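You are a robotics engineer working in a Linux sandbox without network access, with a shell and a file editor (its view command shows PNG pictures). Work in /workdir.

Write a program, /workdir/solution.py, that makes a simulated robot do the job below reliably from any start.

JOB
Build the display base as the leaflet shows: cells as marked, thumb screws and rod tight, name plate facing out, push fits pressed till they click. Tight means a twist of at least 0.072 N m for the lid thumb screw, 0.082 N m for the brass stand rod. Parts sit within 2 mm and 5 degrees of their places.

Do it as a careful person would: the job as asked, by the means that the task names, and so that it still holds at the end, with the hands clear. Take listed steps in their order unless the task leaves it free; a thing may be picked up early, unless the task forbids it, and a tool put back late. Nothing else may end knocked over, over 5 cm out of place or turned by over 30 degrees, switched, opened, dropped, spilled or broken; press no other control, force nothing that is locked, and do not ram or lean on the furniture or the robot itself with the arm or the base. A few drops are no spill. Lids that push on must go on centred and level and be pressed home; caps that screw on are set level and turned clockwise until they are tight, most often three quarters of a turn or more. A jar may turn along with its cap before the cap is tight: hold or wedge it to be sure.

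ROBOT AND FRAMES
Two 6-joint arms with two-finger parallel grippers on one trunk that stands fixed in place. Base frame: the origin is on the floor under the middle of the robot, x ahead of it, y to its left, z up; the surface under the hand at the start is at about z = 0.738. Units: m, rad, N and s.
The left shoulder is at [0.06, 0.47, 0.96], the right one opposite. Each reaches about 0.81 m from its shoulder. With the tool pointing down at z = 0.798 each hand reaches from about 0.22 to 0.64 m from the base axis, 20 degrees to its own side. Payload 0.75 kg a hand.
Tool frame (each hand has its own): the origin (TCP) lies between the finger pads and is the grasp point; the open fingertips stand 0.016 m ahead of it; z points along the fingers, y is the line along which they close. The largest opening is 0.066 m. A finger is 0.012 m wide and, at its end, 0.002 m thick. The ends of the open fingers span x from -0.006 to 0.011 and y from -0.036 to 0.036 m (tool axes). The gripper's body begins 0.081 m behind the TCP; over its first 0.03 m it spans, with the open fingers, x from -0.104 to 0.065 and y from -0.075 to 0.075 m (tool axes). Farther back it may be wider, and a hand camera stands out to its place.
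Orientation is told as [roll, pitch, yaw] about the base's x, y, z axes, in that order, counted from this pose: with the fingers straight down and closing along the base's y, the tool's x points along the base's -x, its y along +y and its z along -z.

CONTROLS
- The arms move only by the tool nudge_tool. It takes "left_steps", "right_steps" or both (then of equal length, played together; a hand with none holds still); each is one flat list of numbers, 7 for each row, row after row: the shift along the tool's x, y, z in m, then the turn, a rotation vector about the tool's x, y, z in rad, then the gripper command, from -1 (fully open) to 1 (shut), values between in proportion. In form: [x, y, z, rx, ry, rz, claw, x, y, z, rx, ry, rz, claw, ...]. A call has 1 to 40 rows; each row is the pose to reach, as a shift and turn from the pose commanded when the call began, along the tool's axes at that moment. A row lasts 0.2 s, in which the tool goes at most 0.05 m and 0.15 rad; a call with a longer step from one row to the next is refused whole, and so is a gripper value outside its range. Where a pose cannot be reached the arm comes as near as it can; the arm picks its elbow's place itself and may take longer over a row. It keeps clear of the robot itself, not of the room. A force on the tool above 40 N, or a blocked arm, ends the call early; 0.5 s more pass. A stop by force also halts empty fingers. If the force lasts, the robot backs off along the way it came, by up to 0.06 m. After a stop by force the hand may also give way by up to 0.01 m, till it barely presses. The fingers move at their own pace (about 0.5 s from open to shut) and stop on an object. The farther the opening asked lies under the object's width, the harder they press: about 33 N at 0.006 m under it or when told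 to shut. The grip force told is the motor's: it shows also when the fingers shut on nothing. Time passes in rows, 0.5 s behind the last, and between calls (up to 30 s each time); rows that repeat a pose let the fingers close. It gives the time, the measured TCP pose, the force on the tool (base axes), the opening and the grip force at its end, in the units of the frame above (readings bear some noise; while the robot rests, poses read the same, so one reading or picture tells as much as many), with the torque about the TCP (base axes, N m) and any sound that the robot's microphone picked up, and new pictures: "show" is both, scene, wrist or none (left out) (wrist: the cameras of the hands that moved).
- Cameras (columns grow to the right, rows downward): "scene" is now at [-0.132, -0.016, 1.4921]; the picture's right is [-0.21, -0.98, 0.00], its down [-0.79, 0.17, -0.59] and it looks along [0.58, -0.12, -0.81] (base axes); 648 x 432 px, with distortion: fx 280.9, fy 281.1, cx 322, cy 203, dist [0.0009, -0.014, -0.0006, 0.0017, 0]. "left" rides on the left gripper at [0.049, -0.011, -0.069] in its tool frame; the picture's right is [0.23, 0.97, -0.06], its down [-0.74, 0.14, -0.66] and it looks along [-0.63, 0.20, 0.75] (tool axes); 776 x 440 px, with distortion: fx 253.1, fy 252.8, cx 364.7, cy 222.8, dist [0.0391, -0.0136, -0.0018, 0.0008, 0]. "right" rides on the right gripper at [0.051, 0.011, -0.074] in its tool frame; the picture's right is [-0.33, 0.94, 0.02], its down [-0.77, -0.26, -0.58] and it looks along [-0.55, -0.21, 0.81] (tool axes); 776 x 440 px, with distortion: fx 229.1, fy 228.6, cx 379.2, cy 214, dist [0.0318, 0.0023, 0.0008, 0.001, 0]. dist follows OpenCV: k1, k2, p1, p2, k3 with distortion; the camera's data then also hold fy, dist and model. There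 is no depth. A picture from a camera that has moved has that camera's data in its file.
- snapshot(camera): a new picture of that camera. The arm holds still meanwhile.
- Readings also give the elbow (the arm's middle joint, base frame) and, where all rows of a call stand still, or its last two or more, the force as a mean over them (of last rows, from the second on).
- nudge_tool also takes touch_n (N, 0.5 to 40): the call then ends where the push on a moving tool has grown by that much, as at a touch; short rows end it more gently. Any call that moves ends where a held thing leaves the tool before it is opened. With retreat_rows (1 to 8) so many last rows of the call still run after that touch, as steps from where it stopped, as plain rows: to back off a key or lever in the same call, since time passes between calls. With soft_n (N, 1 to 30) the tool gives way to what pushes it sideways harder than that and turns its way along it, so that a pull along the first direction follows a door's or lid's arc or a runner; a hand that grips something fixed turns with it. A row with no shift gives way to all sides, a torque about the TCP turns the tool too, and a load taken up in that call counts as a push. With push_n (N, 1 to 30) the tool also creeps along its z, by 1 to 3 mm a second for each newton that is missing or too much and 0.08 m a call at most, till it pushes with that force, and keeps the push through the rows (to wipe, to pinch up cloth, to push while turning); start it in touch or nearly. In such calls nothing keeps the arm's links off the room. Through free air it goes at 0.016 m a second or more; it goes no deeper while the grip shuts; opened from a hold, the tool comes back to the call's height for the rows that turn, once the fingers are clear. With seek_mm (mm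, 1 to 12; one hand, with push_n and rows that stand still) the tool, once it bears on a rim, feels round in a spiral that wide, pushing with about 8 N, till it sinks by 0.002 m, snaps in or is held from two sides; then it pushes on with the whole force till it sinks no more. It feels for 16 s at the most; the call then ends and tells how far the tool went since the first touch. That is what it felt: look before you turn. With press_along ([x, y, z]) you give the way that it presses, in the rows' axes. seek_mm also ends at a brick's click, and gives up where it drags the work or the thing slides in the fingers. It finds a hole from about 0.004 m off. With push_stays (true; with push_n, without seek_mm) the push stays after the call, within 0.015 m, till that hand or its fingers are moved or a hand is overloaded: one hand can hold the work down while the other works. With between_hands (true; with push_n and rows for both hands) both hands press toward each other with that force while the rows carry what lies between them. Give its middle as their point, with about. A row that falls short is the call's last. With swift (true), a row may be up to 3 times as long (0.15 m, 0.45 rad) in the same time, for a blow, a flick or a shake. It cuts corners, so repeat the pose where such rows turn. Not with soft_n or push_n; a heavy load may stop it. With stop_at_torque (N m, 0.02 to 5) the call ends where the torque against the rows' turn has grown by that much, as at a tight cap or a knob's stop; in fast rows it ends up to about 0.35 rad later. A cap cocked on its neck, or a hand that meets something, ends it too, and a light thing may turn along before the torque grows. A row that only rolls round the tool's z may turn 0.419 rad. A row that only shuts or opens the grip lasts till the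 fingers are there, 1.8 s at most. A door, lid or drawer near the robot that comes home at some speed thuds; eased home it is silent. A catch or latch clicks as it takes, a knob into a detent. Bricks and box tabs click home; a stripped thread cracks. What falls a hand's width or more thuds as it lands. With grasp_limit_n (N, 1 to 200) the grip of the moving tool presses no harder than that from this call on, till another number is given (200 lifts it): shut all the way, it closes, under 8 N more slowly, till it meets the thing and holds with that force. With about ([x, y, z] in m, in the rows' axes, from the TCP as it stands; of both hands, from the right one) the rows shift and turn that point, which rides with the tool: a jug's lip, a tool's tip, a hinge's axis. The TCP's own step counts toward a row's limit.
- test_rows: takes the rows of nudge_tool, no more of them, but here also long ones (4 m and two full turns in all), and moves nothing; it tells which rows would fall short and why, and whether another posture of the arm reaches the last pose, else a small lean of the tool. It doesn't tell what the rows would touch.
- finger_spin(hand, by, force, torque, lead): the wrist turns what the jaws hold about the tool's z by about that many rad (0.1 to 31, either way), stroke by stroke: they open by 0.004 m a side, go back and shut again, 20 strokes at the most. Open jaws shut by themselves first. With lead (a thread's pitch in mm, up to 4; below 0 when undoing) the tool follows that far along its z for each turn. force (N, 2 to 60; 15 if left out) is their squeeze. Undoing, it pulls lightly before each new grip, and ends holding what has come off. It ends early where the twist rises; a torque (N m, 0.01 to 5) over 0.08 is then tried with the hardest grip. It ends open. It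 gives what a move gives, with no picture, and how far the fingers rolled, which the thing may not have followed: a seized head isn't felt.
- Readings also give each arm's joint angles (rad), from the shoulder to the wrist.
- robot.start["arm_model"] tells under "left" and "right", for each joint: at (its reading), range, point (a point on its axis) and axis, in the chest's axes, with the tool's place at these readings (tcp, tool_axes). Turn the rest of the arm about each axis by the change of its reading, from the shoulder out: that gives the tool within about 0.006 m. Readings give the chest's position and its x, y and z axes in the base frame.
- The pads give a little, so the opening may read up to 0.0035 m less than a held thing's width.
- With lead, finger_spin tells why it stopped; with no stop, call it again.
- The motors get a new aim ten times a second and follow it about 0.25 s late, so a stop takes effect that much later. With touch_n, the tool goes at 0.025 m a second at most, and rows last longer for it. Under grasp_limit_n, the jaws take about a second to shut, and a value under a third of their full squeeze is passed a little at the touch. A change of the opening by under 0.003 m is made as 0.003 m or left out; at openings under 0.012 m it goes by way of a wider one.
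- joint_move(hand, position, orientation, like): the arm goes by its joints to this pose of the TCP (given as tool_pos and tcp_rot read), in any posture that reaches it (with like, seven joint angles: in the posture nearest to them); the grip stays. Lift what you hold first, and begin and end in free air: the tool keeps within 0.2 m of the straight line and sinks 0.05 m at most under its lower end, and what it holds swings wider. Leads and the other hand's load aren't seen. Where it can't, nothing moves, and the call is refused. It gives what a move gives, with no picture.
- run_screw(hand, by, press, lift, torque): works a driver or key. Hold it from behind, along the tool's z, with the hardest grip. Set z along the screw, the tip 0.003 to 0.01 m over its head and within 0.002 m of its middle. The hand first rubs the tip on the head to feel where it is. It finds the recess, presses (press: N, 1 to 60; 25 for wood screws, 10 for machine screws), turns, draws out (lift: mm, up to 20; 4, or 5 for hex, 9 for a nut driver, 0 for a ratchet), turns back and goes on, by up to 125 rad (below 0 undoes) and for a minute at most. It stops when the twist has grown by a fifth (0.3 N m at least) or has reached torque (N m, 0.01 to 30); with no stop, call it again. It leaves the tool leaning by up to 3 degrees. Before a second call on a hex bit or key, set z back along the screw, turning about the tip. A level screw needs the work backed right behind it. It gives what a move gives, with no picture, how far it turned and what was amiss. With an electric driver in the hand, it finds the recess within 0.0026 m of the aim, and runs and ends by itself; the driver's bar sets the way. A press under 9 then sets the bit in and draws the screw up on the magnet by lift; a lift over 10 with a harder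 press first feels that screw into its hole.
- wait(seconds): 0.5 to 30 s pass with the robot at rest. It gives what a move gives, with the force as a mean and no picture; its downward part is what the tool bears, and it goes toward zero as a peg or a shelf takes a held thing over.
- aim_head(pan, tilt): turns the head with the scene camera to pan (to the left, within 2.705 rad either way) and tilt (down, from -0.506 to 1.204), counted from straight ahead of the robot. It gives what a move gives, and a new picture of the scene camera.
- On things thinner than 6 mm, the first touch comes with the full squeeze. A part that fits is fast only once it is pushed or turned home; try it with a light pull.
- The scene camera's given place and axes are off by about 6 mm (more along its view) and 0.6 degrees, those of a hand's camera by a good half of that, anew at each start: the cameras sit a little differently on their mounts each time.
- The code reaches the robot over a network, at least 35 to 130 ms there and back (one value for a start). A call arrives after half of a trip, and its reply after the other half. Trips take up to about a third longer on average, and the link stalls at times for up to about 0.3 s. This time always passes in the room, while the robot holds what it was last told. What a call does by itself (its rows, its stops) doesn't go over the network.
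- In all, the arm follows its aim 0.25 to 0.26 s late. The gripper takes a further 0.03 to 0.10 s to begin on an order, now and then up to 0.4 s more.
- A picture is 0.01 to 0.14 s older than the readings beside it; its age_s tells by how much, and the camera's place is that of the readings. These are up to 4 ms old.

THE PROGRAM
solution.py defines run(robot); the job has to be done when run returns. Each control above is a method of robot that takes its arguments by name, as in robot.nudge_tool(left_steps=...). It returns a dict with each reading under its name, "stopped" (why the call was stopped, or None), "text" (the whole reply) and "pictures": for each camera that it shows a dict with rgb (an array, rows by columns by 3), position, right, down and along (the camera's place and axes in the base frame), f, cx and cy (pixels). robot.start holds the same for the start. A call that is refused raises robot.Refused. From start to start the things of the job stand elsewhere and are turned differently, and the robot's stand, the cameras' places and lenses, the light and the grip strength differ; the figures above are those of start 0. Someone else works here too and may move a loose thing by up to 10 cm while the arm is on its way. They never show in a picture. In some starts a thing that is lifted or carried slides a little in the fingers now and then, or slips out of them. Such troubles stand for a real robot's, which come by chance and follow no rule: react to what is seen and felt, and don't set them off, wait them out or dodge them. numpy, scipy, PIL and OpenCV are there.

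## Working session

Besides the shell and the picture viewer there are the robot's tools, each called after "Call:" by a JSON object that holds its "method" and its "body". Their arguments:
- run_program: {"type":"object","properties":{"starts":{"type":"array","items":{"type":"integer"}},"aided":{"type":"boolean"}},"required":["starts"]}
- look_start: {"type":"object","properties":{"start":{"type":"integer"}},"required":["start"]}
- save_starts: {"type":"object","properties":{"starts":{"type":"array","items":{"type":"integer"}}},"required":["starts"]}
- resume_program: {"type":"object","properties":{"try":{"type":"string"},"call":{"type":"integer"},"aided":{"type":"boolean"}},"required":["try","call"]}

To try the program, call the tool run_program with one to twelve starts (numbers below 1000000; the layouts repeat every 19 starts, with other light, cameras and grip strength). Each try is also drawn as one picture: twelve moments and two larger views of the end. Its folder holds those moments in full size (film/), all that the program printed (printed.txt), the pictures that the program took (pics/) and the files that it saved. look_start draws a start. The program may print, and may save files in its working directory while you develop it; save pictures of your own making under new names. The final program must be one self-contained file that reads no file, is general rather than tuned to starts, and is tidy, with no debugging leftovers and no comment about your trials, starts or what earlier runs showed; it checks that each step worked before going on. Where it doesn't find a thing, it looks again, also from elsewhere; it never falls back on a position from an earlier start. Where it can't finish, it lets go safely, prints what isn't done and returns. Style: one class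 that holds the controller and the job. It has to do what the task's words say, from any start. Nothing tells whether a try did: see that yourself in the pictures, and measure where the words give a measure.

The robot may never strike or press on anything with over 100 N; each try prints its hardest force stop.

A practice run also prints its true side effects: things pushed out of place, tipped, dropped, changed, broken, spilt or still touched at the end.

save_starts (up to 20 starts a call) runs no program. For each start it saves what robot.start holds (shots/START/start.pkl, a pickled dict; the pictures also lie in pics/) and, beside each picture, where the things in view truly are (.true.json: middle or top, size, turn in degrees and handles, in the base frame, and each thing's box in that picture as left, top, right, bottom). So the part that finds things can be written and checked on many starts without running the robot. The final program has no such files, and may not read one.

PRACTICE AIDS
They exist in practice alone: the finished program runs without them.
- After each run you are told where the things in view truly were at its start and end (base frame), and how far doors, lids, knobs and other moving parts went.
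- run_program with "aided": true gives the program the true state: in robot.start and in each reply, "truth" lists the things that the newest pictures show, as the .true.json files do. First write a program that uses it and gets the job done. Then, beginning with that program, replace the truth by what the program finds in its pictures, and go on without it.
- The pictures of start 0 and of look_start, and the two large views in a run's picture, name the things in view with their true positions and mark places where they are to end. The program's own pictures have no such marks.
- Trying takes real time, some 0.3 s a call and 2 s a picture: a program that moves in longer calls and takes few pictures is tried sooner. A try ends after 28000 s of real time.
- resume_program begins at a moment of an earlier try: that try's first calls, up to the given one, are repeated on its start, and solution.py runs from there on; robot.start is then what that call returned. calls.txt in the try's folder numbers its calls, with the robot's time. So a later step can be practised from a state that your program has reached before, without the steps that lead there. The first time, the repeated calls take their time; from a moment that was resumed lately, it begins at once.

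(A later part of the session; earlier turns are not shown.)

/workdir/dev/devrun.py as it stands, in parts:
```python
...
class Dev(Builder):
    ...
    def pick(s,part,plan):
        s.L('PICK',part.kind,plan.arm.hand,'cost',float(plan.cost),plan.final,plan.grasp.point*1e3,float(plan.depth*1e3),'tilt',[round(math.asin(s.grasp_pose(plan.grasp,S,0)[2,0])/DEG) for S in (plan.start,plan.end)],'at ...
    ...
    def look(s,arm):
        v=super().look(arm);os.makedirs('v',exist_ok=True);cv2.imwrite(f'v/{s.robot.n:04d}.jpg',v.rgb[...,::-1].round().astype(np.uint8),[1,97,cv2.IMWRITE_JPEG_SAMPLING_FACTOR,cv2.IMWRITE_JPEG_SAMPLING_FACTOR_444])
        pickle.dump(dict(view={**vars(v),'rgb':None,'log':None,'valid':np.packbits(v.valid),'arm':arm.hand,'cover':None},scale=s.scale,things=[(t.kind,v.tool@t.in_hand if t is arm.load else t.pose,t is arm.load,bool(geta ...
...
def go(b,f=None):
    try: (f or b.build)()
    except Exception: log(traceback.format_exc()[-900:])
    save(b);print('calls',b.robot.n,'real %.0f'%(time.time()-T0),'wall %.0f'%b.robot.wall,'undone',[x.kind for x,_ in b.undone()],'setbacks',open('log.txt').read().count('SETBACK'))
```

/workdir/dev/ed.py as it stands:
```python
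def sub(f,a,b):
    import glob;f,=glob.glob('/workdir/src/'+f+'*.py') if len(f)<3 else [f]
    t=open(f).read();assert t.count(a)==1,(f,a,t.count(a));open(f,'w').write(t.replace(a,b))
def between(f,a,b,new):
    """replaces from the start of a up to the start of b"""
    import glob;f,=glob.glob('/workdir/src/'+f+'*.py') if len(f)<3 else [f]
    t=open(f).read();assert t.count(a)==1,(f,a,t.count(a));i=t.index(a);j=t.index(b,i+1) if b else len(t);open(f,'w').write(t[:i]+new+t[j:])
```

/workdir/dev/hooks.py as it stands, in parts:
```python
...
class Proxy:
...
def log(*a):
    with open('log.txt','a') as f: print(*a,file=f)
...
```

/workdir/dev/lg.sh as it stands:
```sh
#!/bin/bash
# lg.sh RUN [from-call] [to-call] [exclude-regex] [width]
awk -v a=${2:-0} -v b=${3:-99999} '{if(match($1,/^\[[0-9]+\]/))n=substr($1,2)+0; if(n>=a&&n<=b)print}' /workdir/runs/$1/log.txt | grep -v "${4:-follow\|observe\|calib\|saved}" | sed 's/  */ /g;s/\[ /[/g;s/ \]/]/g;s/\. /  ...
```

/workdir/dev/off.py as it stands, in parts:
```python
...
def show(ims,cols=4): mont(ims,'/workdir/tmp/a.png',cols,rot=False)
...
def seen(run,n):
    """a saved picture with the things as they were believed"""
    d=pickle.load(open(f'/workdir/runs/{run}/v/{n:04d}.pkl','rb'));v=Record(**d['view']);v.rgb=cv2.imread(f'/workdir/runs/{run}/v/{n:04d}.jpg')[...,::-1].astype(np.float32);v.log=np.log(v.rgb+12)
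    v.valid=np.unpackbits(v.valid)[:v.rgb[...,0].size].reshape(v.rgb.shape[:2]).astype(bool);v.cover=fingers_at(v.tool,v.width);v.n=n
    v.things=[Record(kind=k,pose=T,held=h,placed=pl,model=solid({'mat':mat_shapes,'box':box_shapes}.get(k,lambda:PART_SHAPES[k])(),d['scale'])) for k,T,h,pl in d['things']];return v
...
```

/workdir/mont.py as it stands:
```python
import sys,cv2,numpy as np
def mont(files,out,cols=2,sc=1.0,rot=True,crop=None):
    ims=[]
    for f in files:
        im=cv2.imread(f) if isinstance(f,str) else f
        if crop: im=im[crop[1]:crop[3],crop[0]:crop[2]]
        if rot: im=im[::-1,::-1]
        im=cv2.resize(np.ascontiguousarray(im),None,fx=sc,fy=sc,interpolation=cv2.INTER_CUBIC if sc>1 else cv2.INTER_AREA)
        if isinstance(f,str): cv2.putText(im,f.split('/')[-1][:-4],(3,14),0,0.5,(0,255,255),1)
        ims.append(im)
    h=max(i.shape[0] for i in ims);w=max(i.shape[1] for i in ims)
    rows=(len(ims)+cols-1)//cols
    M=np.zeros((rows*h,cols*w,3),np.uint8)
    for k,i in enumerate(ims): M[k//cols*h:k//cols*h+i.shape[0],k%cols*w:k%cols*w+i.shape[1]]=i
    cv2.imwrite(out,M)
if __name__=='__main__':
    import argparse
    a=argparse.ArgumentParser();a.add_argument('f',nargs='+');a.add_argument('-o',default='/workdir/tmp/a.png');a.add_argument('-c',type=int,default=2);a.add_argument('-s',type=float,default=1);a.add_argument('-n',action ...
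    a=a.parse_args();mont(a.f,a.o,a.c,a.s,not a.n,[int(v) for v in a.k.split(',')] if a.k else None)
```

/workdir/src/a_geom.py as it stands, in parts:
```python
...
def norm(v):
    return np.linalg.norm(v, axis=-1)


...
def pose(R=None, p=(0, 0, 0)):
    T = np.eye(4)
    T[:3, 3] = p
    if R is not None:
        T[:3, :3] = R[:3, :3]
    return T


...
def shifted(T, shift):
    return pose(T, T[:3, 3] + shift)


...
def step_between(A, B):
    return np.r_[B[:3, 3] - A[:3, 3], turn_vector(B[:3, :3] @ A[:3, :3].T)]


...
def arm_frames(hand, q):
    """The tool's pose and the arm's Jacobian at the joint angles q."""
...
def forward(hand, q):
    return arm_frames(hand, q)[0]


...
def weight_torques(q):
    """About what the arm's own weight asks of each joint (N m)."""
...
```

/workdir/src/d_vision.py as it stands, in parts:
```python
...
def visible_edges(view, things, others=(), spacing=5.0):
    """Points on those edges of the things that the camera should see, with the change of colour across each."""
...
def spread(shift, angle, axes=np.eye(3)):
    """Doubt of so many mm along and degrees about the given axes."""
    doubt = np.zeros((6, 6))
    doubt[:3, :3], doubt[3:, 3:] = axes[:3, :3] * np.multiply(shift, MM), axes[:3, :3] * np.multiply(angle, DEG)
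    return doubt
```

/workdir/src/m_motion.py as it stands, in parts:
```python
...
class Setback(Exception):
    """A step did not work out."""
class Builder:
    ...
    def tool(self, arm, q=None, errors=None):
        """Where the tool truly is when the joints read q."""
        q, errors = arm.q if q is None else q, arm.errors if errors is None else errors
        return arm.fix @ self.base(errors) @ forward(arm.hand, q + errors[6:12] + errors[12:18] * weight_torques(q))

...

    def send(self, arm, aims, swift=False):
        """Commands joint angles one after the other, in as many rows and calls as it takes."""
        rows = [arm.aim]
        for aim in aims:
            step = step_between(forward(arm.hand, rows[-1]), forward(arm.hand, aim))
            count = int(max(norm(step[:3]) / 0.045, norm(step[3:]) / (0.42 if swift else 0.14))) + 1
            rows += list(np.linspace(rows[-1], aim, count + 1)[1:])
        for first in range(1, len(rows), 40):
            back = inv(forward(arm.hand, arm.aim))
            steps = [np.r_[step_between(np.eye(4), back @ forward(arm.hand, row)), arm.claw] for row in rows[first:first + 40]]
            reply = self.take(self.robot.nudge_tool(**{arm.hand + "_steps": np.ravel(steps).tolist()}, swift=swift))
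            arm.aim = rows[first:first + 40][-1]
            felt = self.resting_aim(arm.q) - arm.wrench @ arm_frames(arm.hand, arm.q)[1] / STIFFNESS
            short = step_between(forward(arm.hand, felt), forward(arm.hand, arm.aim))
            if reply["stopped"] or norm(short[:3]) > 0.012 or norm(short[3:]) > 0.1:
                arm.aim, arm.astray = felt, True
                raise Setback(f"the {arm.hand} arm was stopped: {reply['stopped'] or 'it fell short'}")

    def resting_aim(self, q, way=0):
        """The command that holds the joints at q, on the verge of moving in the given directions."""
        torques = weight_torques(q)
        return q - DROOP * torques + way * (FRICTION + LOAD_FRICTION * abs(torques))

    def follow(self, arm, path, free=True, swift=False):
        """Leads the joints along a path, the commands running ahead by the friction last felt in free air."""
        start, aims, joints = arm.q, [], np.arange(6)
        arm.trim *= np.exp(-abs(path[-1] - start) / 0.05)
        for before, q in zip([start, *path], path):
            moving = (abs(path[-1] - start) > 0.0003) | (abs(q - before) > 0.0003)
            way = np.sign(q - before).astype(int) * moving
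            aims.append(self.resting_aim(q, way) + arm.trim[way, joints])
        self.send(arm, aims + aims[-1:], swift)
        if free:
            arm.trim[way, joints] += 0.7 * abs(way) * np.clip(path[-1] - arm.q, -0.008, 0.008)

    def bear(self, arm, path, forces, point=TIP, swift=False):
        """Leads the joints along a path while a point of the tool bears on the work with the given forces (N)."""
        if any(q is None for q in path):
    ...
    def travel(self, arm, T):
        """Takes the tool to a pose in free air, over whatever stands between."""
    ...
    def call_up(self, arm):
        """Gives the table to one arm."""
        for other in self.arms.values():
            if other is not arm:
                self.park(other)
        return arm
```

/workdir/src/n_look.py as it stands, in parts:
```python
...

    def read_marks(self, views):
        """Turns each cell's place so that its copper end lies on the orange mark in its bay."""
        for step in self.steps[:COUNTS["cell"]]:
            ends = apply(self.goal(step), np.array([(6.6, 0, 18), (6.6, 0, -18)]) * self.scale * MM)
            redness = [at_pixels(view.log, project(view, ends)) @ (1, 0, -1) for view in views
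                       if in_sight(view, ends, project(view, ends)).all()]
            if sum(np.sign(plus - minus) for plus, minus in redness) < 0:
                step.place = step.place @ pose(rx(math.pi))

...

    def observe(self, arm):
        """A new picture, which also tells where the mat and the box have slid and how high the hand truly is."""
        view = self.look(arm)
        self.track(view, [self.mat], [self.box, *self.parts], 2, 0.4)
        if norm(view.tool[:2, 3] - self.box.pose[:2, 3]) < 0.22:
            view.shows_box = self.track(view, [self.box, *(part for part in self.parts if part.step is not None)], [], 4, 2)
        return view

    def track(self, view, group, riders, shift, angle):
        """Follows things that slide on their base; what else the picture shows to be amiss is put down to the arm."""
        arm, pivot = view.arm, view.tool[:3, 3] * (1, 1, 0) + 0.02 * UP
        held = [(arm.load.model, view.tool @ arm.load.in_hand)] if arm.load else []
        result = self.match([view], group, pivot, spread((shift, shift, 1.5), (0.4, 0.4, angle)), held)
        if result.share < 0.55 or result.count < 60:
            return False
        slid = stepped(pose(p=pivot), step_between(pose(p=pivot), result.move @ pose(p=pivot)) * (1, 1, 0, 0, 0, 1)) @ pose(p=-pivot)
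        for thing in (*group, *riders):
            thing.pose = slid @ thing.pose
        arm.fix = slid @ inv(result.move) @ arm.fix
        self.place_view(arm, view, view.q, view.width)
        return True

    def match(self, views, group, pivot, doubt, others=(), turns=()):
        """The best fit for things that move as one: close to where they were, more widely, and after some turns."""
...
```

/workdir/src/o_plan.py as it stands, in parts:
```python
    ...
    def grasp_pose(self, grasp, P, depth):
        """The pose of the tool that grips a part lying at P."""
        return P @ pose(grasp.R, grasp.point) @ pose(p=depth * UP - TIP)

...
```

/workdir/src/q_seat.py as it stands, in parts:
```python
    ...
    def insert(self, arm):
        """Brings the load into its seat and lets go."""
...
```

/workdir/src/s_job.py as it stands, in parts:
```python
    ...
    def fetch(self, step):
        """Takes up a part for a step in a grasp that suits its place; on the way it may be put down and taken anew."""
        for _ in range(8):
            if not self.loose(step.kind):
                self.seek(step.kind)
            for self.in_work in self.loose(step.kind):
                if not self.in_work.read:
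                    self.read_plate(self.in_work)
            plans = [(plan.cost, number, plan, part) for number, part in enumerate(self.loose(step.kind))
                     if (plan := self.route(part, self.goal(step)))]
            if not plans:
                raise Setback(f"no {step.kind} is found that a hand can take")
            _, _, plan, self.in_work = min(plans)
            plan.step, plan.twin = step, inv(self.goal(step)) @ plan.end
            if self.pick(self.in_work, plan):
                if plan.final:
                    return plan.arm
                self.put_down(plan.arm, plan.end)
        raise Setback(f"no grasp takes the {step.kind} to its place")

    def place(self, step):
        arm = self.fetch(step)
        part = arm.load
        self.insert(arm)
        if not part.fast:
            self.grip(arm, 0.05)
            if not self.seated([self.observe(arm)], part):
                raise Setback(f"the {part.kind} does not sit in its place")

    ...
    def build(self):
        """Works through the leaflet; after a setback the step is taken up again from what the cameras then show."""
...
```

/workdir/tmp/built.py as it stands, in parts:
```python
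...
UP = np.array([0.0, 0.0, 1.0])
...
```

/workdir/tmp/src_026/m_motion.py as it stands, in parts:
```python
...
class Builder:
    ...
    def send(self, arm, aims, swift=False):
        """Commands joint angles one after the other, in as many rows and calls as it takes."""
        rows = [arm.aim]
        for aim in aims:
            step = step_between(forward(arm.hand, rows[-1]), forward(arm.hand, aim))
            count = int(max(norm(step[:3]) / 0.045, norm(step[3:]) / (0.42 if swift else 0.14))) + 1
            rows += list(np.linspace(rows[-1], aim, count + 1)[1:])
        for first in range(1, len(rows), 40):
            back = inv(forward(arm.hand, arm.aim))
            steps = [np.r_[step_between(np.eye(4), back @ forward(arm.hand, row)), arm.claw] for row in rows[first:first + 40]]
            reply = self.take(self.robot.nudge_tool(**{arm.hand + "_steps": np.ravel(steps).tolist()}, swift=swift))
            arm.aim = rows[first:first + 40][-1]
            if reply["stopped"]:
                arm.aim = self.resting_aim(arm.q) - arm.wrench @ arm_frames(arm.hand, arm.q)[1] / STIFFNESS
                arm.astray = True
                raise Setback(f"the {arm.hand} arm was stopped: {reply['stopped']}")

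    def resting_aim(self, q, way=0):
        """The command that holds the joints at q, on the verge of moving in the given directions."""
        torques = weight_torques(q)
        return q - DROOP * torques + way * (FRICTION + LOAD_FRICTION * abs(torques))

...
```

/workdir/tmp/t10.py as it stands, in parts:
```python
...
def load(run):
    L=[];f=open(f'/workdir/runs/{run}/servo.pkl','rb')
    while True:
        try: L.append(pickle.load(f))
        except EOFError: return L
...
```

```bash
cd /workdir; for s in 0 2 3; do grep -v "^ \|^$" runs/028_start$s/log.txt | tail -8 | cut -c1-170; done; grep -h SYNC runs/028*/log.txt | head -20
```

```text
[4] follow r 31 to [ 49.6 -24.2 231. ] miss [ 0.   1.1 -0.2  0.2  0.2 -0.2] F [-6.  -5.8 -2. ]
ock
built.Setback: the right arm was stopped: it fell short
saved 4
[4] SYNC [-4.9 -2.2 -8.1 -1.8  1.7  0. ]
[4] follow r 24 to [ 44.8 -20.9 233.9] miss [-0.3  0.2  0.7  0.2 -0.2 -0.2] F [-4.3 -3.9 -0.9]
[5] calib True [-6.4 -7.7  1.6  0.9  0.3 -1.5] scale 0.9388
[6] follow r 34 to [ 57.5  92.4 202.4] miss [ 0.5 -0.4 -0.5 -0.  -0.3  0.3] F [7.2 5.  0.5]
ock
built.Setback: the right arm was stopped: it fell short
saved 6
[28] calib True [-0.3 -0.3 -0.2  0.2 -0.4  0.1] scale 0.9509
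[29] SYNC [ 1.   2.8 -6.2  0.6  0.9  0.6]
[29] follow l 16 to [-333.5   70.9  204.6] miss [ 0.3  0.1  0.1  0.1 -0.1 -0. ] F [0.  0.7 0.8]
[30] calib True [ 0.4  0.3  0.2  0.  -0.   0. ] scale 0.9509
[31] follow l 20 to [-234.5   43.5  213.5] miss [ 0.1 -0.3  0.1 -0.2 -0.1  0.1] F [ 8.1 -5.4  0.6]
tock
built.Setback: the left arm was stopped: it fell short
saved 31
[4] SYNC [-4.9 -2.2 -8.1 -1.8  1.7  0. ]
[4] SYNC [-4.4 -2.6 -7.4 -1.8  2.1 -0.3]
[6] SYNC [-3.  -4.9 -9.3 -1.3  1.9 -0.2]
[8] SYNC [ 1.9  4.2  4.8  1.8 -1.1 -0.1]
[14] SYNC [ 3.5 -2.2  4.  -0.8 -1.7 -0.3]
[16] SYNC [-6.3  1.6 -7.7 -0.1  3.1  0.4]
[18] SYNC [-5.9  2.8 -6.3  0.3  2.   0.5]
[20] SYNC [ 4.7  2.6  4.9  1.  -2.1 -0.4]
[23] SYNC [ -2.3   5.4 -10.5   2.6   1.3  -0. ]
[25] SYNC [ 3.7 -5.2  6.4 -1.8 -1.2 -0.4]
[27] SYNC [-4.8  4.7 -6.1  1.7  2.   0.8]
[29] SYNC [ 1.   2.8 -6.2  0.6  0.9  0.6]
[4] SYNC [-4.3 -5.3 -6.9 -1.9  1.9 -0.4]
[4] SYNC [-2.4 -5.4 -7.5 -1.9  1.6 -0.5]
```

```bash
cd /workdir; export OMP_NUM_THREADS=1 OPENBLAS_NUM_THREADS=1; cat > tmp/k7.py <<'E'
import sys;sys.path.insert(0,'/workdir/dev')
from off import *
for f in sorted(glob.glob('/workdir/runs/02[0-5]*/state_*.pkl'))[:14]:
    d=pickle.load(open(f,'rb'))
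    for a in d['arms'].values():
        if not a.parked:
            tq=a.wrench@arm_frames(a.hand,a.q)[1]
            print(f[14:],a.hand[0],(a.aim-(a.q-DROOP*weight_torques(a.q)))*1e3,-tq/STIFFNESS*1e3,a.wrench)
E
python3 tmp/k7.py; cat tmp/servo.py | head -40
```

```text
022_start0/state_275.pkl r [  0.14 -15.77  -2.59  -1.58   2.28   1.75] [ 0.72 -6.63 -1.4   1.37 13.58  2.9 ] [ 2.    1.1  -4.2   0.03 -0.14  0.03]
023_start0/state_275.pkl r [  0.14 -15.77  -2.59  -1.58   2.28   1.75] [ 0.72 -6.63 -1.4   1.37 13.58  2.9 ] [ 2.    1.1  -4.2   0.03 -0.14  0.03]
023_start0/state_277.pkl r [-0.37 11.48  3.02 -2.41  1.54  5.11] [-2.35  2.09  1.23 -0.66 -2.84  2.01] [-0.3   0.7   1.8  -0.12  0.09  0.02]
024_start0/state_275.pkl r [  0.14 -15.77  -2.59  -1.58   2.28   1.75] [ 0.72 -6.63 -1.4   1.37 13.58  2.9 ] [ 2.    1.1  -4.2   0.03 -0.14  0.03]
024_start0/state_286.pkl r [-1.11 11.27 -6.52  0.24  4.4   7.8 ] [ -0.68  -1.24  -6.23   3.29 -16.8    3.59] [-4.1  -1.6  -0.2  -0.03 -0.1   0.03]
024_start0/state_289.pkl r [ -0.04 -13.35  -4.66   1.42   0.03   1.64] [ 2.2  -4.67 -2.22  2.36 10.   -1.96] [ 0.8  -0.3  -3.6   0.07 -0.09 -0.06]
024_start0/state_292.pkl r [  0.47 -12.4   -1.31   0.14  -1.7    1.68] [-1.18 -2.69  0.13 -1.13 10.27  0.14] [ 1.5   1.1  -1.9   0.03 -0.01 -0.01]
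024_start0/state_295.pkl r [ -0.54 -10.78  -5.98   4.23   2.17  -1.4 ] [ 1.8  -3.65 -0.51  3.03 12.8  -1.92] [ 1.9   0.2  -2.5  -0.05 -0.09 -0.02]
024_start0/state_298.pkl r [ -0.56 -11.87  -7.89   3.13   3.18   5.73] [-1.7  -4.52 -1.96  0.84 11.27 -1.3 ] [ 1.    1.1  -3.1  -0.04 -0.11 -0.02]
024_start0/state_301.pkl r [ -0.32  12.62 -10.22   3.62   3.37   6.16] [ -1.33  -1.96  -6.32   3.04 -15.31  -2.23] [-4.7  -1.4  -3.3  -0.06 -0.15 -0.03]
024_start0/state_304.pkl r [  0.28  17.32 -16.46   3.     8.85   6.93] [ -2.74  -3.    -7.56   2.21 -18.38  -7.12] [-5.8  -1.2  -4.9  -0.05 -0.12 -0.08]
024_start0/state_307.pkl r [ -0.15 -10.65  -3.6    1.69  -0.37   2.06] [ 1.49 -2.55  0.8   0.98 12.44  1.39] [ 2.9   0.6  -0.2   0.    0.03  0.02]
024_start0/state_s286.pkl r [-1.11 11.27 -6.52  0.24  4.4   7.8 ] [ -0.68  -1.24  -6.23   3.29 -16.8    3.59] [-4.1  -1.6  -0.2  -0.03 -0.1   0.03]
025_start0/state_275.pkl r [  0.14 -15.77  -2.59  -1.58   2.28   1.75] [ 0.72 -6.63 -1.4   1.37 13.58  2.9 ] [ 2.    1.1  -4.2   0.03 -0.14  0.03]
import sys; sys.path.insert(0,'/workdir/dev')
from core import *
import kin
np.set_printoptions(precision=3,suppress=True,linewidth=170)
exec(open('/workdir/tmp/err2.py').read().split('D=pickle')[1].split('\n',1)[1].split('for run')[0])
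for run,h in (('004_start0','right'),('004_start13','right'),('006_start0','left')):
    L=[l for l in load(run)['log'] if l[0]==h];E=[];G=[];Tq=[];S=[];prev=None
    for _,Ts,r in L:
        q=kin.ik(h,tool(r,h));qc=kin.ik(h,Ts[-1]);J=arm_frames(h,q)[1]
        if prev is not None and abs(qc-q).max()<.1:
            E.append(qc-q);G.append(grav(h,q));Tq.append(J.T@np.r_[r[h+'_wrist_force'],r[h+'_moment']]);S.append(q-prev)
        prev=q
    E,G,Tq,S=map(np.array,(E,G,Tq,S));print(run,len(E))
    for j in range(6):
        A=np.c_[E[:,j],G[:,j],np.ones(len(E))];x=np.linalg.lstsq(A,Tq[:,j],rcond=None)[0]
        m=abs(S[:,j])>.02;B=np.c_[np.sign(S[m,j]),G[m,j],np.ones(m.sum())];y=np.linalg.lstsq(B,E[m,j],rcond=None)[0]
        y2=np.linalg.lstsq(B[:,:2],E[m,j],rcond=None)[0]
        print(j,'torque=',x,'res %.3f of %.3f'%((A@x-Tq[:,j]).std(),Tq[:,j].std()),' lead mrad=',y*1e3,'res %.1f'%((B@y-E[m,j]).std()*1e3),y2*1e3,'res %.1f'%((B[:,:2]@y2-E[m,j]).std()*1e3),'g',G[:,j].min().round(1),G[:,j].max().round(1))
print(r['text'])
```

```bash
cd /workdir; export OMP_NUM_THREADS=1 OPENBLAS_NUM_THREADS=1; cat > tmp/e1.py <<'E'
from ed import *
between('m','''            felt = self.resting_aim(arm.q) - arm.wrench''','''    def resting_aim''','''            if reply["stopped"]:
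                self.halted(arm, reply["stopped"])

    def halted(self, arm, reason):
        """After a move that was cut short the commanded pose is known only roughly."""
        arm.aim, arm.astray = self.resting_aim(arm.q), True
        raise Setback(f"the {arm.hand} arm was stopped: {reason}")

''')
sub('m','''        if free:
''','''        if free:
            miss = step_between(arm.read, forward(arm.hand, path[-1]))
            if norm(miss[:3]) > 0.012 or norm(miss[3:]) > 0.1:
                self.halted(arm, "it fell short")
''')
f='/workdir/dev/devrun.py'
between(f,"    def send(","    def read_marks","")
sub(f,'''            b.build()
''','''            try: b.build()
            except Exception: log(traceback.format_exc()[-900:]);failed.append('CRASH')
''')
E
PYTHONPATH=dev python3 tmp/e1.py
cat > solution.py <<'E'
import sys; sys.path.insert(0,'/workdir/dev')
from devrun import *
def run(robot):
    go(Dev(Proxy(robot)),skip=() if START in (2,3) else ('cell',) if START in (4,5) else ('cell','board','flasher','cap'),patience=2,limit=4000)
E
```

```text
(no output)
```

Call:
{"method": "run_program", "body": {"starts": [0,5,7], "aided": true}}

```text
start 0: the program ran to its end; ended at 568 s after 232 calls; force stops 0; side effects: none; picture: runs/029_start0/film.png
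truly, at the start (base frame, m): base lid middle [0.566, -0.283, 0.755], turned 95.0 degrees; name plate middle [0.368, -0.329, 0.758], turned 82.0 degrees; battery cell middle [0.412, 0.286, 0.753], turned 133.0 degrees; battery cell middle [0.491, 0.169, 0.753], turned -112.0 degrees; battery cell middle [0.453, 0.076, 0.754], turned -96.0 degrees; dimmer board middle [0.397, 0.209, 0.77], turned 6.0 degrees; flasher module middle [0.321, 0.22, 0.752], turned -106.0 degrees; lid thumb screw middle [0.426, -0.347, 0.754], turned 75.0 degrees; lid thumb screw middle [0.388, -0.277, 0.754], turned 176.0 degrees; dimmer cap middle [0.36, -0.229, 0.754], turned 39.0 degrees; uplight lamp middle [0.389, -0.205, 0.757], turned 86.0 degrees; uplight lamp middle [0.344, 0.143, 0.757], turned -126.0 degrees; brass stand rod middle [0.516, 0.249, 0.814], turned 124.0 degrees; hull mount middle [0.584, 0.249, 0.76], turned -144.0 degrees; display base box middle [0.488, -0.09, 0.763], turned -86.0 degrees; display base board middle [0.469, -0.091, 0.755], turned -86.0 degrees
truly, at the end (base frame, m): base lid middle [0.548, -0.367, 0.755], turned 93.0 degrees; name plate middle [0.368, -0.329, 0.758], turned 82.0 degrees; battery cell middle [0.412, 0.286, 0.753], turned 133.0 degrees; battery cell middle [0.491, 0.169, 0.754], turned -112.0 degrees; battery cell middle [0.453, 0.076, 0.754], turned -94.0 degrees; dimmer board middle [0.397, 0.209, 0.77], turned 6.0 degrees; flasher module middle [0.321, 0.22, 0.752], turned -106.0 degrees; lid thumb screw middle [0.409, -0.342, 0.755], turned 75.0 degrees; lid thumb screw middle [0.387, -0.289, 0.754], turned 176.0 degrees; dimmer cap middle [0.36, -0.229, 0.754], turned 39.0 degrees; uplight lamp middle [0.389, -0.205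, 0.757], turned 86.0 degrees; uplight lamp middle [0.344, 0.143, 0.757], turned -126.0 degrees; brass stand rod middle [0.516, 0.249, 0.814], turned 124.0 degrees; hull mount middle [0.584, 0.249, 0.76], turned -144.0 degrees; yellow duster middle [0.462, -0.672, 0.757], its own corners [[0.536, -0.603, 0.739], [0.559, -0.713, 0.739], [0.443, -0.632, 0.778], [0.399, -0.566, 0.739]], 23% lying open
calls 232 real 1208 wall 1143 cpu 62 failed ['lid'] undone [] setbacks 3

start 5: the program ran to its end; ended at 853 s after 368 calls; force stops 0; side effects: none; picture: runs/029_start5/film.png
truly, at the start (base frame, m): base lid middle [0.534, -0.235, 0.76], turned -78.0 degrees; name plate middle [0.363, -0.309, 0.763], turned 85.0 degrees; battery cell middle [0.312, 0.19, 0.758], turned 122.0 degrees; battery cell middle [0.494, 0.224, 0.758], turned 55.0 degrees; battery cell middle [0.322, 0.369, 0.75], turned -121.0 degrees; dimmer board middle [0.416, 0.254, 0.772], turned 134.0 degrees; flasher module middle [0.452, 0.222, 0.757], turned 75.0 degrees; lid thumb screw middle [0.43, -0.313, 0.759], turned 83.0 degrees; lid thumb screw middle [0.355, -0.25, 0.759], turned 13.0 degrees; dimmer cap middle [0.423, -0.351, 0.759], turned 180.0 degrees; uplight lamp middle [0.356, -0.187, 0.762], turned -179.0 degrees; uplight lamp middle [0.458, 0.123, 0.762], turned -22.0 degrees; brass stand rod middle [0.493, 0.289, 0.818], turned -85.0 degrees; hull mount middle [0.545, 0.315, 0.765], turned 72.0 degrees; display base box middle [0.473, -0.045, 0.768], turned -85.0 degrees; display base board middle [0.454, -0.046, 0.76], turned -85.0 degrees
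truly, at the end (base frame, m): base lid middle [0.54, -0.233, 0.76], turned -78.0 degrees; name plate middle [0.363, -0.31, 0.763], turned 85.0 degrees; battery cell middle [0.312, 0.19, 0.759], turned 122.0 degrees; battery cell middle [0.494, 0.224, 0.759], turned 55.0 degrees; battery cell middle [0.322, 0.369, 0.75], turned -121.0 degrees; dimmer board middle [0.475, -0.085, 0.781], turned -86.0 degrees; flasher module middle [0.492, -0.081, 0.773], turned -86.0 degrees; lid thumb screw middle [0.399, -0.309, 0.759], turned 83.0 degrees; lid thumb screw middle [0.347, -0.216, 0.76], turned 13.0 degrees; dimmer cap middle [0.423, -0.351, 0.759], turned 180.0 degrees; uplight lamp middle [0.356, -0.187, 0.762], turned -179.0 degrees; uplight lamp middle [0.458, 0.123, 0.762], turned -22.0 degrees; brass stand rod middle [0.493, 0.289, 0.818], turned -85.0 degrees; hull mount middle [0.545, 0.315, 0.765], turned 72.0 degrees; yellow duster middle [0.46, -0.628, 0.762], its own corners [[0.533, -0.556, 0.744], [0.558, -0.666, 0.744], [0.441, -0.587, 0.783], [0.395, -0.522, 0.745]], 23% lying open
calls 368 real 1936 wall 1827 cpu 107 failed ['lid'] undone [] setbacks 4

start 7: the program ran to its end; ended at 688 s after 310 calls; force stops 0; side effects: none; picture: runs/029_start7/film.png
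truly, at the start (base frame, m): base lid middle [0.537, -0.292, 0.749], turned -79.0 degrees; name plate middle [0.357, -0.325, 0.752], turned 89.0 degrees; battery cell middle [0.349, 0.171, 0.747], turned 68.0 degrees; battery cell middle [0.449, 0.16, 0.747], turned -153.0 degrees; battery cell middle [0.488, 0.272, 0.747], turned -175.0 degrees; dimmer board middle [0.408, 0.318, 0.756], turned 16.0 degrees; flasher module middle [0.42, 0.086, 0.745], turned -58.0 degrees; lid thumb screw middle [0.34, -0.236, 0.748], turned 113.0 degrees; lid thumb screw middle [0.419, -0.257, 0.748], turned 0.0 degrees; dimmer cap middle [0.586, 0.342, 0.739], turned -8.0 degrees; uplight lamp middle [0.393, -0.146, 0.75], turned -127.0 degrees; uplight lamp middle [0.462, -0.373, 0.75], turned -66.0 degrees; brass stand rod middle [0.534, 0.272, 0.808], turned 70.0 degrees; hull mount middle [0.586, 0.054, 0.754], turned 21.0 degrees; display base box middle [0.492, -0.067, 0.757], turned -89.0 degrees; display base board middle [0.472, -0.068, 0.749], turned -89.0 degrees
truly, at the end (base frame, m): base lid middle [0.537, -0.291, 0.749], turned -79.0 degrees; name plate middle [0.357, -0.325, 0.752], turned 89.0 degrees; battery cell middle [0.347, 0.171, 0.747], turned 68.0 degrees; battery cell middle [0.449, 0.162, 0.747], turned -153.0 degrees; battery cell middle [0.489, 0.27, 0.747], turned -175.0 degrees; dimmer board middle [0.408, 0.318, 0.756], turned 16.0 degrees; flasher module middle [0.42, 0.086, 0.745], turned -58.0 degrees; lid thumb screw middle [0.36, -0.26, 0.748], turned 36.0 degrees; lid thumb screw middle [0.388, -0.252, 0.748], turned 86.0 degrees; dimmer cap middle [0.586, 0.342, 0.739], turned -8.0 degrees; uplight lamp middle [0.394, -0.146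, 0.75], turned -127.0 degrees; uplight lamp middle [0.462, -0.373, 0.75], turned -66.0 degrees; brass stand rod middle [0.534, 0.272, 0.808], turned 70.0 degrees; hull mount middle [0.586, 0.054, 0.754], turned 21.0 degrees; yellow duster middle [0.44, -0.648, 0.75], its own corners [[0.518, -0.582, 0.732], [0.536, -0.692, 0.732], [0.424, -0.607, 0.771], [0.382, -0.539, 0.733]], 23% lying open
calls 310 real 1656 wall 1587 cpu 66 failed ['lid'] undone [] setbacks 3
```

```bash
cd /workdir; dev/lg.sh 029_start0 40 85 'calib\|saved\|observe mat' 140 | head -70; grep -h "SETBACK\|PICK" runs/029*/log.txt | cut -c1-140
```

```text
[40] follow l 48 to [-183.3 73.7 201.7] miss [-0.3 0.3 -0.2 -0.2 0.2 0] F [-5.3 4.5 -0.4]
[42] follow l 20 to [-131.7 -45.3 206.4] miss [0.5 -1.1 2.2 -0.2 0 0.1] F [-1.2 0.7 -2.4]
[43] SEARCH 18 [('lid', 198, 65, 9), ('board', -304, -72, 23), ('mount', -333, 117, 13), ('rod', -337, 49, 68), ('cell', -259, 19, 6), ('cel
[43] MARKS [1, 1, 1]
[43] ===== 0 lid t 137 sim 122
[43] PICK lid right cost 0.06 True [0 0 11.2] 5.0 tilt [0, 0] at [197.9 65.4 -0.2]
[44] follow l 24 to [-657.8 -212.3 283.6] miss [-0.8 0.9 0.6 0.1 0.1 -0.2] F [3.2 1.3 2.4]
[45] follow r 21 to [198.3 69.4 68.2] miss [-0.5 0.4 0.9 -0.1 0.2 0.3] F [-8.3 -2.5 1.3]
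[46] observe box 0.00 0 [0 0 0] [0 0 0]
[46] fit lid 0.21 454 [6.6 13.6 0 2.6 0 0] crop 0
[46] SETBACK the lid is not where it was recognise<pick<fetch<place<build
[47] >> press 0 [197.7 65.9 52.8] w 50.0 F [-3.9 -2.6 -1.1]
[48] grip 56.0 -> 55.9 0.0
[49] follow r 7 to [199 69.2 110.2] miss [0.2 0.8 1.6 0 -0.1 -0.5] F [4.8 2.4 -1.2]
[50] follow r 15 to [245.6 77.4 131.3] miss [0.3 1.1 0 0.2 0.1 0.1] F [3 0.7 1.3]
[52] follow r 36 to [174.6 49.9 132.5] miss [0.1 -0.1 0.7 -0.1 0 0] F [8.5 5.6 -0.8]
[53] observe box 0.87 282 [-0.4 0.3 -0.1] [0 0 -0.1]
[54] follow r 20 to [179.3 62.9 147.7] miss [-1 0.6 0.4 0.1 0.2 0.1] F [-5 -1.7 0]
[55] observe box 0.86 129 [-0.1 -0.4 0.2] [0.1 0 -0.1]
[55] SEARCH 3 [('lid', 282, 40, 9)]
[55] ===== 0 lid t 186 sim 180
[55] PICK lid right cost 0.05 True [0 0 11.2] 5.0 tilt [0, 0] at [281.7 40.3 0.4]
[56] follow r 23 to [285.3 41.8 68.2] miss [0 0.5 0.4 0.1 0.1 -0.3] F [7.9 1.5 -1.9]
[57] fit lid 0.97 403 [0.1 0 -0.1 0 0.2 0] crop 1
[58] follow r 6 to [284.3 40.2 40.2] miss [-0.9 -1 -0.5 0.2 0.1 0.3] F [1.1 -0.1 2.2]
[59] follow r 1 to [285.5 40.1 40.4] miss [0.3 -1 0.3 -0.4 -0.1 -0.2] F [-4 -0.8 -0.5]
[60] follow r 1 to [285.3 41.4 40.6] miss [0.1 0.2 0.1 0.1 -0.1 -0.3] F [-0.6 -1.5 0]
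[61] follow r 5 to [285.4 41.7 21.8] miss [0.1 0.5 -0.9 0.2 -0.1 0.1] F [-4.8 -1.3 1.8]
[62] fit lid 0.93 745 [0 0 0 0.1 -0.1 0] crop 2
[63] grip 0.0 -> 24.3 33.1
[64] follow r 7 to [285.1 43 66.9] miss [-0.3 1.2 0.1 0.1 0.1 0.2] F [2.7 0.2 -4]
[65] held lid 0.85 371 [-0.2 0 0 0 0 0.1] crop 3
[66] follow r 31 to [-3.6 -2.2 95.9] miss [0.6 -0.4 -0.4 -0.1 -0.1 -0.3] F [-6.6 -5.5 -0.5]
[67] observe box 0.00 0 [0 0 0] [0 0 0]
[67] held lid 0.86 371 [-0.1 -0.1 0.1 -0.2 0 -0.1] crop 4
[68] follow r 5 to [-3.6 -2.1 71.4] miss [0.3 -0.9 -0.9 -0.2 -0.1 0.3] F [0.9 0.4 1.7]
[69] observe box 0.00 0 [0 0 0] [0 0 0]
[69] held lid 0.85 371 [-0.2 0 0.1 -0.1 0 -0.1] crop 5
[70] follow r 2 to [-4.7 -1.4 69.1] miss [-0.4 -0.4 -0.3 -0.1 -0.1 0.2] F [-7.2 -6.3 1.3]
[71] follow r 1 to [-4.8 0 69.5] miss [-0.4 1.1 0.4 0.1 0.2 -0.3] F [-3.4 -3.8 -0.9]
[72] follow r 1 to [-4.2 -1.3 68.1] miss [0.2 -0.3 -1.4 0.1 0.1 0.1] F [6 6.3 -1.2]
[72] >> above [0.2 -0.3 18.2 0 0 0.1] w 24.3 F [6 6.3 -1.2] 
[73] follow r 4 to [-2.6 -2.5 58.8] miss [1.8 -1.4 -3 -0.1 -0.4 -0.1] F [-5.9 -5.8 -0.5]
[74] follow r 3 to [-4.9 -0.5 54.6] miss [-0.6 0.5 0.2 0.1 0.1 -0.1] F [-9.3 -6.5 1.1]
[75] follow r 3 to [-5.4 -0.4 52.4] miss [-1.1 0.7 2.3 0.3 0.2 -0.1] F [-1.5 -0.8 5.5]
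[76] follow r 3 to [-5.4 -0.3 52.4] miss [-1 0.8 4.5 0.3 0.2 -0.1] F [-1.9 -1.8 6.4]
[76] >> lowered [-1.1 0.9 2.6 0.3 0.2 -0.1] w 24.3 F [-1.9 -1.8 6.4] 
[77] >> wiggle 4 [1.2 -0.3 1.1 0 -0.1 -0.4] w 24.3 F [5.2 4.8 1.3] 
[78] >> press 8 [1.4 -0.5 0.1 0.1 -0.1 -0.5] w 24.3 F [-1.4 -0.7 2.1] 
[79] >> press 1 [1.3 -0.5 0.2 0.1 -0.1 -0.5] w 24.3 F [-4.4 -4.7 -2.1] 
[80] observe box 1.00 80 [0.3 -2.4 -0.1] [3.6 0 0]
[80] held lid 0.78 364 [-0.1 0.1 -0.6 0.1 0 -0.4] crop 6
[81] follow r 5 to [-2.9 -1.6 72] miss [0.2 -0.1 0.3 -0.1 -0.1 0.1] F [2.1 2.2 -3.4]
[82] observe box 0.00 0 [0 0 0] [0 0 0]
[82] held lid 0.86 362 [-0.2 0 0.5 -0.3 -0.4 -0.2] crop 7
[83] follow r 1 to [-2 -3.7 66.6] miss [1.2 -1 -1.9 -0.2 -0.3 -0.2] F [6.9 6 -2.3]
[84] follow r 3 to [-2.2 -3.6 67.9] miss [1.1 -0.6 -1.3 -0.3 -0.1 0] F [2.7 2.9 -3.5]
[85] follow r 1 to [-2.8 -3.3 66.3] miss [0.4 -0.3 -1.6 0.2 0 0] F [6.5 6.3 -1.3]
[85] >> above [1.9 0.1 16.7 0.1 0.2 0] w 24.3 F [6.5 6.3 -1.3] 
[43] PICK lid right cost 0.06 True [ 0.   0.  11.2] 5.0 tilt [0, 0] at [197.9  65.4  -0.2]
[46] SETBACK the lid is not where it was recognise<pick<fetch<place<build
[55] PICK lid right cost 0.05 True [ 0.   0.  11.2] 5.0 tilt [0, 0] at [281.7  40.3   0.4]
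[133] SETBACK the lid does not find its seat insert<place<build
[148] PICK lid right cost 0.05 True [ 0.   0.  11.2] 5.0 tilt [0, 0] at [280.9  41.    0. ]
[222] SETBACK the lid does not find its seat insert<place<build
[42] PICK board left cost 0.83 False [  4.8 -15.3   6.7] 3.5 tilt [-3, -7] at [-303.5  -34.2    4.9]
[44] SETBACK the board is not where it was recognise<pick<fetch<place<build
[53] PICK board left cost 0.8 False [  4.8 -15.3  21.1] 6.0 tilt [1, 0] at [-339.6  -26.9   -1.6]
[70] PICK board right cost 0.01 True [  4.8 -15.3   6.7] 3.5 tilt [0, 0] at [ -60.4 -120.5   -0.7]
[94] PICK flasher left cost 1.17 False [0.  0.  4.8] 2.0 tilt [8, 7] at [-267.4   -0.6    0.2]
[111] PICK flasher right cost 0.38 True [0.  0.  4.8] 2.0 tilt [0, 0] at [ -58.2 -119.9   -1. ]
[136] PICK lid right cost 0.12 True [ 0.  0. 11.] 5.0 tilt [-7, -7] at [194.5  44.6   0.1]
[199] SETBACK the lid does not find its seat insert<place<build
[213] PICK lid right cost 0.13 True [ 0.  0. 11.] 5.0 tilt [-8, -7] at [194.3  44.9   0.2]
[277] SETBACK the lid does not find its seat insert<place<build
[291] PICK lid right cost 0.12 True [ 0.  0. 11.] 5.0 tilt [-7, -7] at [193.3  48.3  -0.2]
[359] SETBACK the lid does not find its seat insert<place<build
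[43] PICK lid right cost 0.13 True [ 0.   0.  11.3] 5.0 tilt [-8, -7] at [225.9  40.6   0.4]
[114] SETBACK the lid does not find its seat insert<place<build
[129] PICK lid right cost 0.13 True [ 0.   0.  11.3] 5.0 tilt [-8, -7] at [225.6  40.2   0.4]
[209] SETBACK the lid does not find its seat insert<place<build
[224] PICK lid right cost 0.13 True [ 0.   0.  11.3] 5.0 tilt [-8, -7] at [224.9  39.8  -0.1]
[301] SETBACK the lid does not find its seat insert<place<build
```

```bash
cd /workdir; export OMP_NUM_THREADS=1 OPENBLAS_NUM_THREADS=1; for s in 5 7; do dev/lg.sh 029_start$s 43 175 'calib\|saved\|follow\|held\|box 0.00' 100 | grep -A14 -m1 "wiggle\|lowered.* w 2[34]" ; done | head -50; cat > tmp/k8.py <<'E'
import sys;sys.path.insert(0,'/workdir/dev')
from off import *
ims=[]
for a in sys.argv[1:]:
    r,n=a.split(':');n=max(k for k in (int(os.path.basename(f)[:4]) for f in glob.glob(f'/workdir/runs/{r}/v/*.pkl')) if k<=int(n));v=seen(r,n);im=(255*(v.rgb[...,::-1]/255)**.8).astype(np.uint8).copy()
    for p in visible_edges(v,[(t.model,t.pose) for t in v.things],(),6).pixel: cv2.circle(im,tuple(int(x*8) for x in p),5,(0,255,0),-1,cv2.LINE_AA,3)
    ims.append(im)
show(ims,2)
E
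cp tmp/k8.py dev/fv.py; python3 dev/fv.py 029_start0:80 029_start7:66
```

```text
[129] >> wiggle 4 [0.6 -0.5 3.9 -0.1 -0.1 0] w 12.6 F [4.8 3.8 5.1] 
[130] >> wiggle 4 [0.7 -0.6 4 0 -0.1 -0.2] w 12.6 F [2.9 3.4 1.3] 
[131] >> press 14 [0.7 -0.9 2.5 0.2 0 -0.2] w 12.6 F [-1 -0.5 9.4] 
[132] TEXT heard: snap
[132] >> press 23 [1.1 -0.8 -0.1 0.5 0.1 -0.3] w 12.6 F [11.2 9.3 17.3] FAST
[133] >> press 1 [0.8 -0.8 -0.1 0.5 0.1 -0.2] w 12.6 F [-4.7 -3 -4.1] FAST
[134] observe mat 0.94 16 [0 0 0] [0 0 0]
[134] observe box 0.85 673 [0.4 -0.6 -0.2] [-0.3 -0.1 0]
[135] grip 18.4 -> 18.7 0.0
[136] ===== 2 lid t 508 sim 336
[136] PICK lid right cost 0.12 True [0 0 11] 5.0 tilt [-7, -7] at [194.5 44.6 0.1]
[138] observe mat 1.00 34 [0 0 0] [0 0 0]
[138] observe box 0.82 158 [2.4 -1.6 0.4] [-2.7 0.6 0.2]
[138] fit lid 0.91 615 [0.4 -0.6 -2.1 0.5 0.1 0] crop 21
[144] fit lid 0.90 1367 [-0.1 0.3 0 -0.1 0 0] crop 22
[62] >> lowered [-1.3 1.7 6.5 0.5 0.3 0.2] w 23.7 F [3 2.8 13.4] 
[63] >> wiggle 4 [-0.9 -3.7 6.3 -0.3 -0.2 0.4] w 23.7 F [3 3.8 7.9] 
[64] >> wiggle 4 [-2.7 -4.9 5.4 -0.5 -0.1 1.2] w 23.7 F [1.1 3 2] 
[65] >> press 8 [-2.6 -6 4.7 -0.7 -0.2 1.2] w 23.7 F [0.5 -0.4 3.2] 
[66] >> press 1 [-2.5 -6.2 4.8 -0.7 -0.2 1.4] w 23.7 F [-1.5 -2 -0.1] 
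[67] observe mat 0.96 55 [0 0 0] [0 0 0]
[67] observe box 0.64 112 [-3.8 0.9 -0.3] [-0.4 0 0]
[69] observe mat 0.95 64 [0.5 0.4 0] [-1.4 0.5 -0.1]
[71] >> above [0.4 -1.8 18 0.1 -0.1 0.2] w 23.7 F [-4.4 -4.2 -2.7] 
[74] >> lowered [-0.2 -0.8 -0.3 0.1 0.1 0.3] w 23.7 F [2.5 1.5 12.3] 
[75] >> press 8 [0.1 -1.1 -0.2 0.1 0.2 0.2] w 23.7 F [-2.2 -1.2 4.5] 
[76] >> press 1 [-0.1 -1 0 0.1 0.2 0.2] w 23.7 F [2 2.7 0.5] 
[77] observe mat 1.00 34 [0 0 0] [0 0 0]
[77] observe box 0.83 153 [-1.9 -1.2 0.2] [2.4 0 0]
[79] observe mat 1.00 41 [0 0 0] [0 0 0]
```

View /workdir/tmp/a.png

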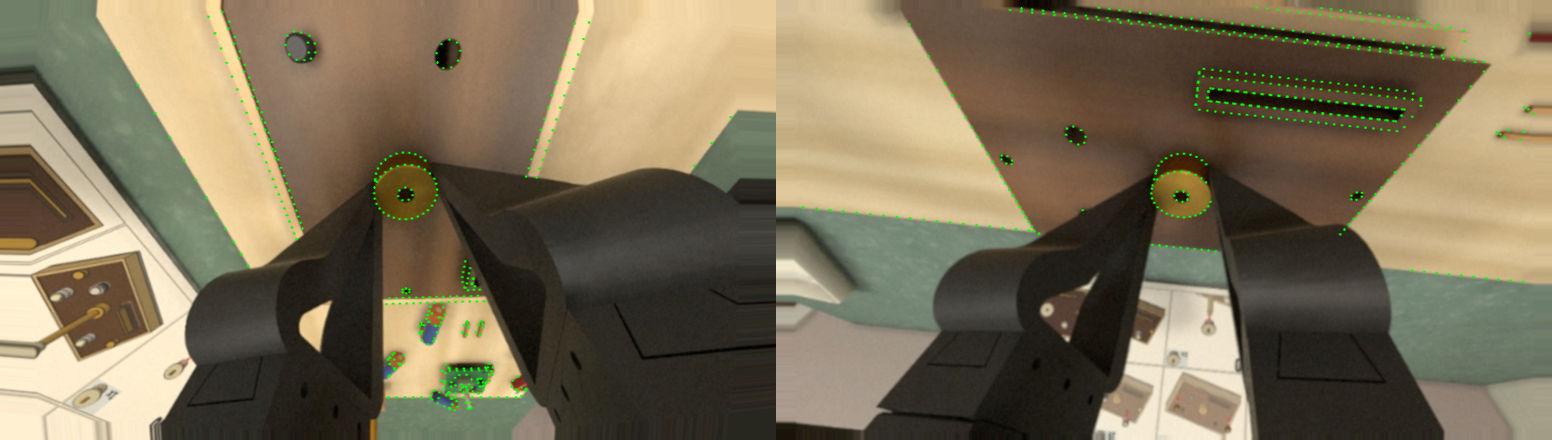

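```bash
cd /workdir; sort -k2 -n tmp/mem.log | tail -1; cat > tmp/k9.py <<'E'
import re,glob,numpy as np,sys
R={'box':[],'mat':[]}
for f in glob.glob(f'/workdir/runs/{sys.argv[1]}*/log.txt'):
    for l in open(f):
        m=re.match(r'\[\d+\] observe (box|mat) (.*)',l)
        if m:
            v=[float(x) for x in re.findall(r'-?\d+\.?\d*(?:e[-+]\d+)?',m[2])]
            if any(v[2:]): R[m[1]].append(v)
np.set_printoptions(precision=2,suppress=True)
for k,v in R.items():
    v=np.array(v)
    for a,b in ((60,100),(100,150),(150,220),(220,300),(300,450),(450,2000)):
        s=v[(v[:,1]>=a)&(v[:,1]<b)]
        if len(s): print(k,a,b,len(s),'share',s[:,0].mean().round(2),'rms',np.sqrt((s[:,2:]**2).mean(0)),'max',abs(s[:,2:]).max(0))
E
python3 tmp/k9.py 029;  dev/lg.sh 025_start0 275 400 'calib\|saved' 140 | grep "observe box" | awk '{printf "%s %s/%s; ",$1,$4,$5}'
```

```text
16:02:22 1301 2683 0.73
box 60 100 25 share 0.81 rms [2.3  0.84 0.37 0.85 0.22 0.03] max [5.4 2.4 1.1 3.6 0.6 0.1]
box 100 150 8 share 0.75 rms [3.03 1.53 3.8  0.31 0.22 0.13] max [6.1 3.8 8.5 0.7 0.4 0.3]
box 150 220 5 share 0.84 rms [2.2  1.04 0.28 2.82 0.44 0.26] max [3.2 1.6 0.4 3.6 0.6 0.4]
box 220 300 2 share 0.85 rms [4.11 2.91 0.36 0.07 0.07 0.22] max [5.8 4.1 0.5 0.1 0.1 0.3]
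box 300 450 1 share 0.82 rms [0.2 0.1 0.2 0.  0.  0. ] max [0.2 0.1 0.2 0.  0.  0. ]
box 450 2000 13 share 0.87 rms [0.44 0.68 0.13 0.54 0.13 0.08] max [1.1 1.7 0.2 1.  0.3 0.1]
mat 60 100 22 share 0.9 rms [0.33 0.31 0.07 0.41 0.11 0.08] max [0.8 0.6 0.2 1.4 0.5 0.2]
mat 100 150 40 share 0.87 rms [0.34 0.52 0.09 0.64 0.08 0.12] max [1.  1.8 0.3 3.4 0.3 0.3]
mat 150 220 10 share 0.98 rms [0.37 0.31 0.05 0.37 0.09 0.06] max [0.7 0.7 0.1 1.  0.2 0.1]
mat 220 300 9 share 0.92 rms [0.32 0.52 0.07 0.64 0.07 0.26] max [0.6 1.2 0.1 1.2 0.1 0.7]
mat 300 450 5 share 0.86 rms [0.54 0.98 0.06 0.57 0.23 0.12] max [0.9 2.  0.1 1.2 0.5 0.2]
[277] 0.78/337; [282] 0.85/243; [288] 0.75/252; [296] 0.83/161; [303] 0.86/282; [313] 0.96/127; [321] 0.90/573; [330] 0.88/623; [332] 0.84/725; [338] 0.82/732; [340] 0.86/734; [346] 0.83/728; [348] 0.86/744; [356] 0.86/727; [358] 0.87/720; [366] 0.84/766; [368] 0.85/772; [376] 0.85/712; [380] 0.91/675; [388] 0.89/552; [390] 0.86/86; [393] 0.86/322; [396] 0.81/250; 
```

```bash
cd /workdir; export OMP_NUM_THREADS=1 OPENBLAS_NUM_THREADS=1; cat > tmp/e1.py <<'E'
from ed import *
between('n','    def observe(','        slid = stepped','''    def observe(self, arm):
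        """A new picture, which also tells where the mat and the box have slid and how high the hand truly is."""
        view = self.look(arm)
        self.track(view, [self.mat], [self.box, *self.parts], spread((2, 2, 0.6), (0.2, 0.2, 0.4)), 100)
        if norm(view.tool[:2, 3] - self.box.pose[:2, 3]) < 0.22 and not (arm.load and arm.load.kind == "lid"):
            built = [self.box, *(part for part in self.parts if part.step)]
            view.shows_box = self.track(view, built, [], spread((4, 4, 1.2), (0.4, 0.4, 2)), 300)
        return view

    def track(self, view, group, riders, doubt, fewest):
        """Follows things that slide on their base; what else the picture shows to be amiss is put down to the arm."""
        arm, pivot = view.arm, view.tool[:3, 3] * (1, 1, 0) + 0.02 * UP
        held = [(arm.load.model, view.tool @ arm.load.in_hand)] if arm.load else []
        result = self.match([view], group, pivot, doubt, held)
        if result.share < 0.6 or result.count < fewest:
            return False
''')
sub('s','''            if self.pick(self.in_work, plan):
''','''            if step.kind == "lid" and plan.final:
                self.preview(plan)
            if self.pick(self.in_work, plan):
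''')
sub('s','''    def place(self, step):''','''    def preview(self, plan):
        """Looks at the box in the posture of a plan's end, before the load hides it."""
        self.call_up(plan.arm).claw = -1.0
        self.travel(plan.arm, shifted(self.grasp_pose(plan.grasp, plan.end, plan.depth), 0.045 * UP))
        if not self.observe(plan.arm).shows_box:
            raise Setback("the box is not where it was")

    def place(self, step):''')
E
PYTHONPATH=dev python3 tmp/e1.py
cat > solution.py <<'E'
import sys; sys.path.insert(0,'/workdir/dev')
from devrun import *
def run(robot):
    A=('cell','board','flasher','cap')
    go(Dev(Proxy(robot)),skip={2:(),3:(),4:('cell','flasher','screw'),5:('cell','flasher','screw','lamp'),6:A+('screw','lamp'),7:A+('lamp',),9:A+('lamp',),10:A}[START],patience=1,limit=3300)
E
```

```text
(no output)
```

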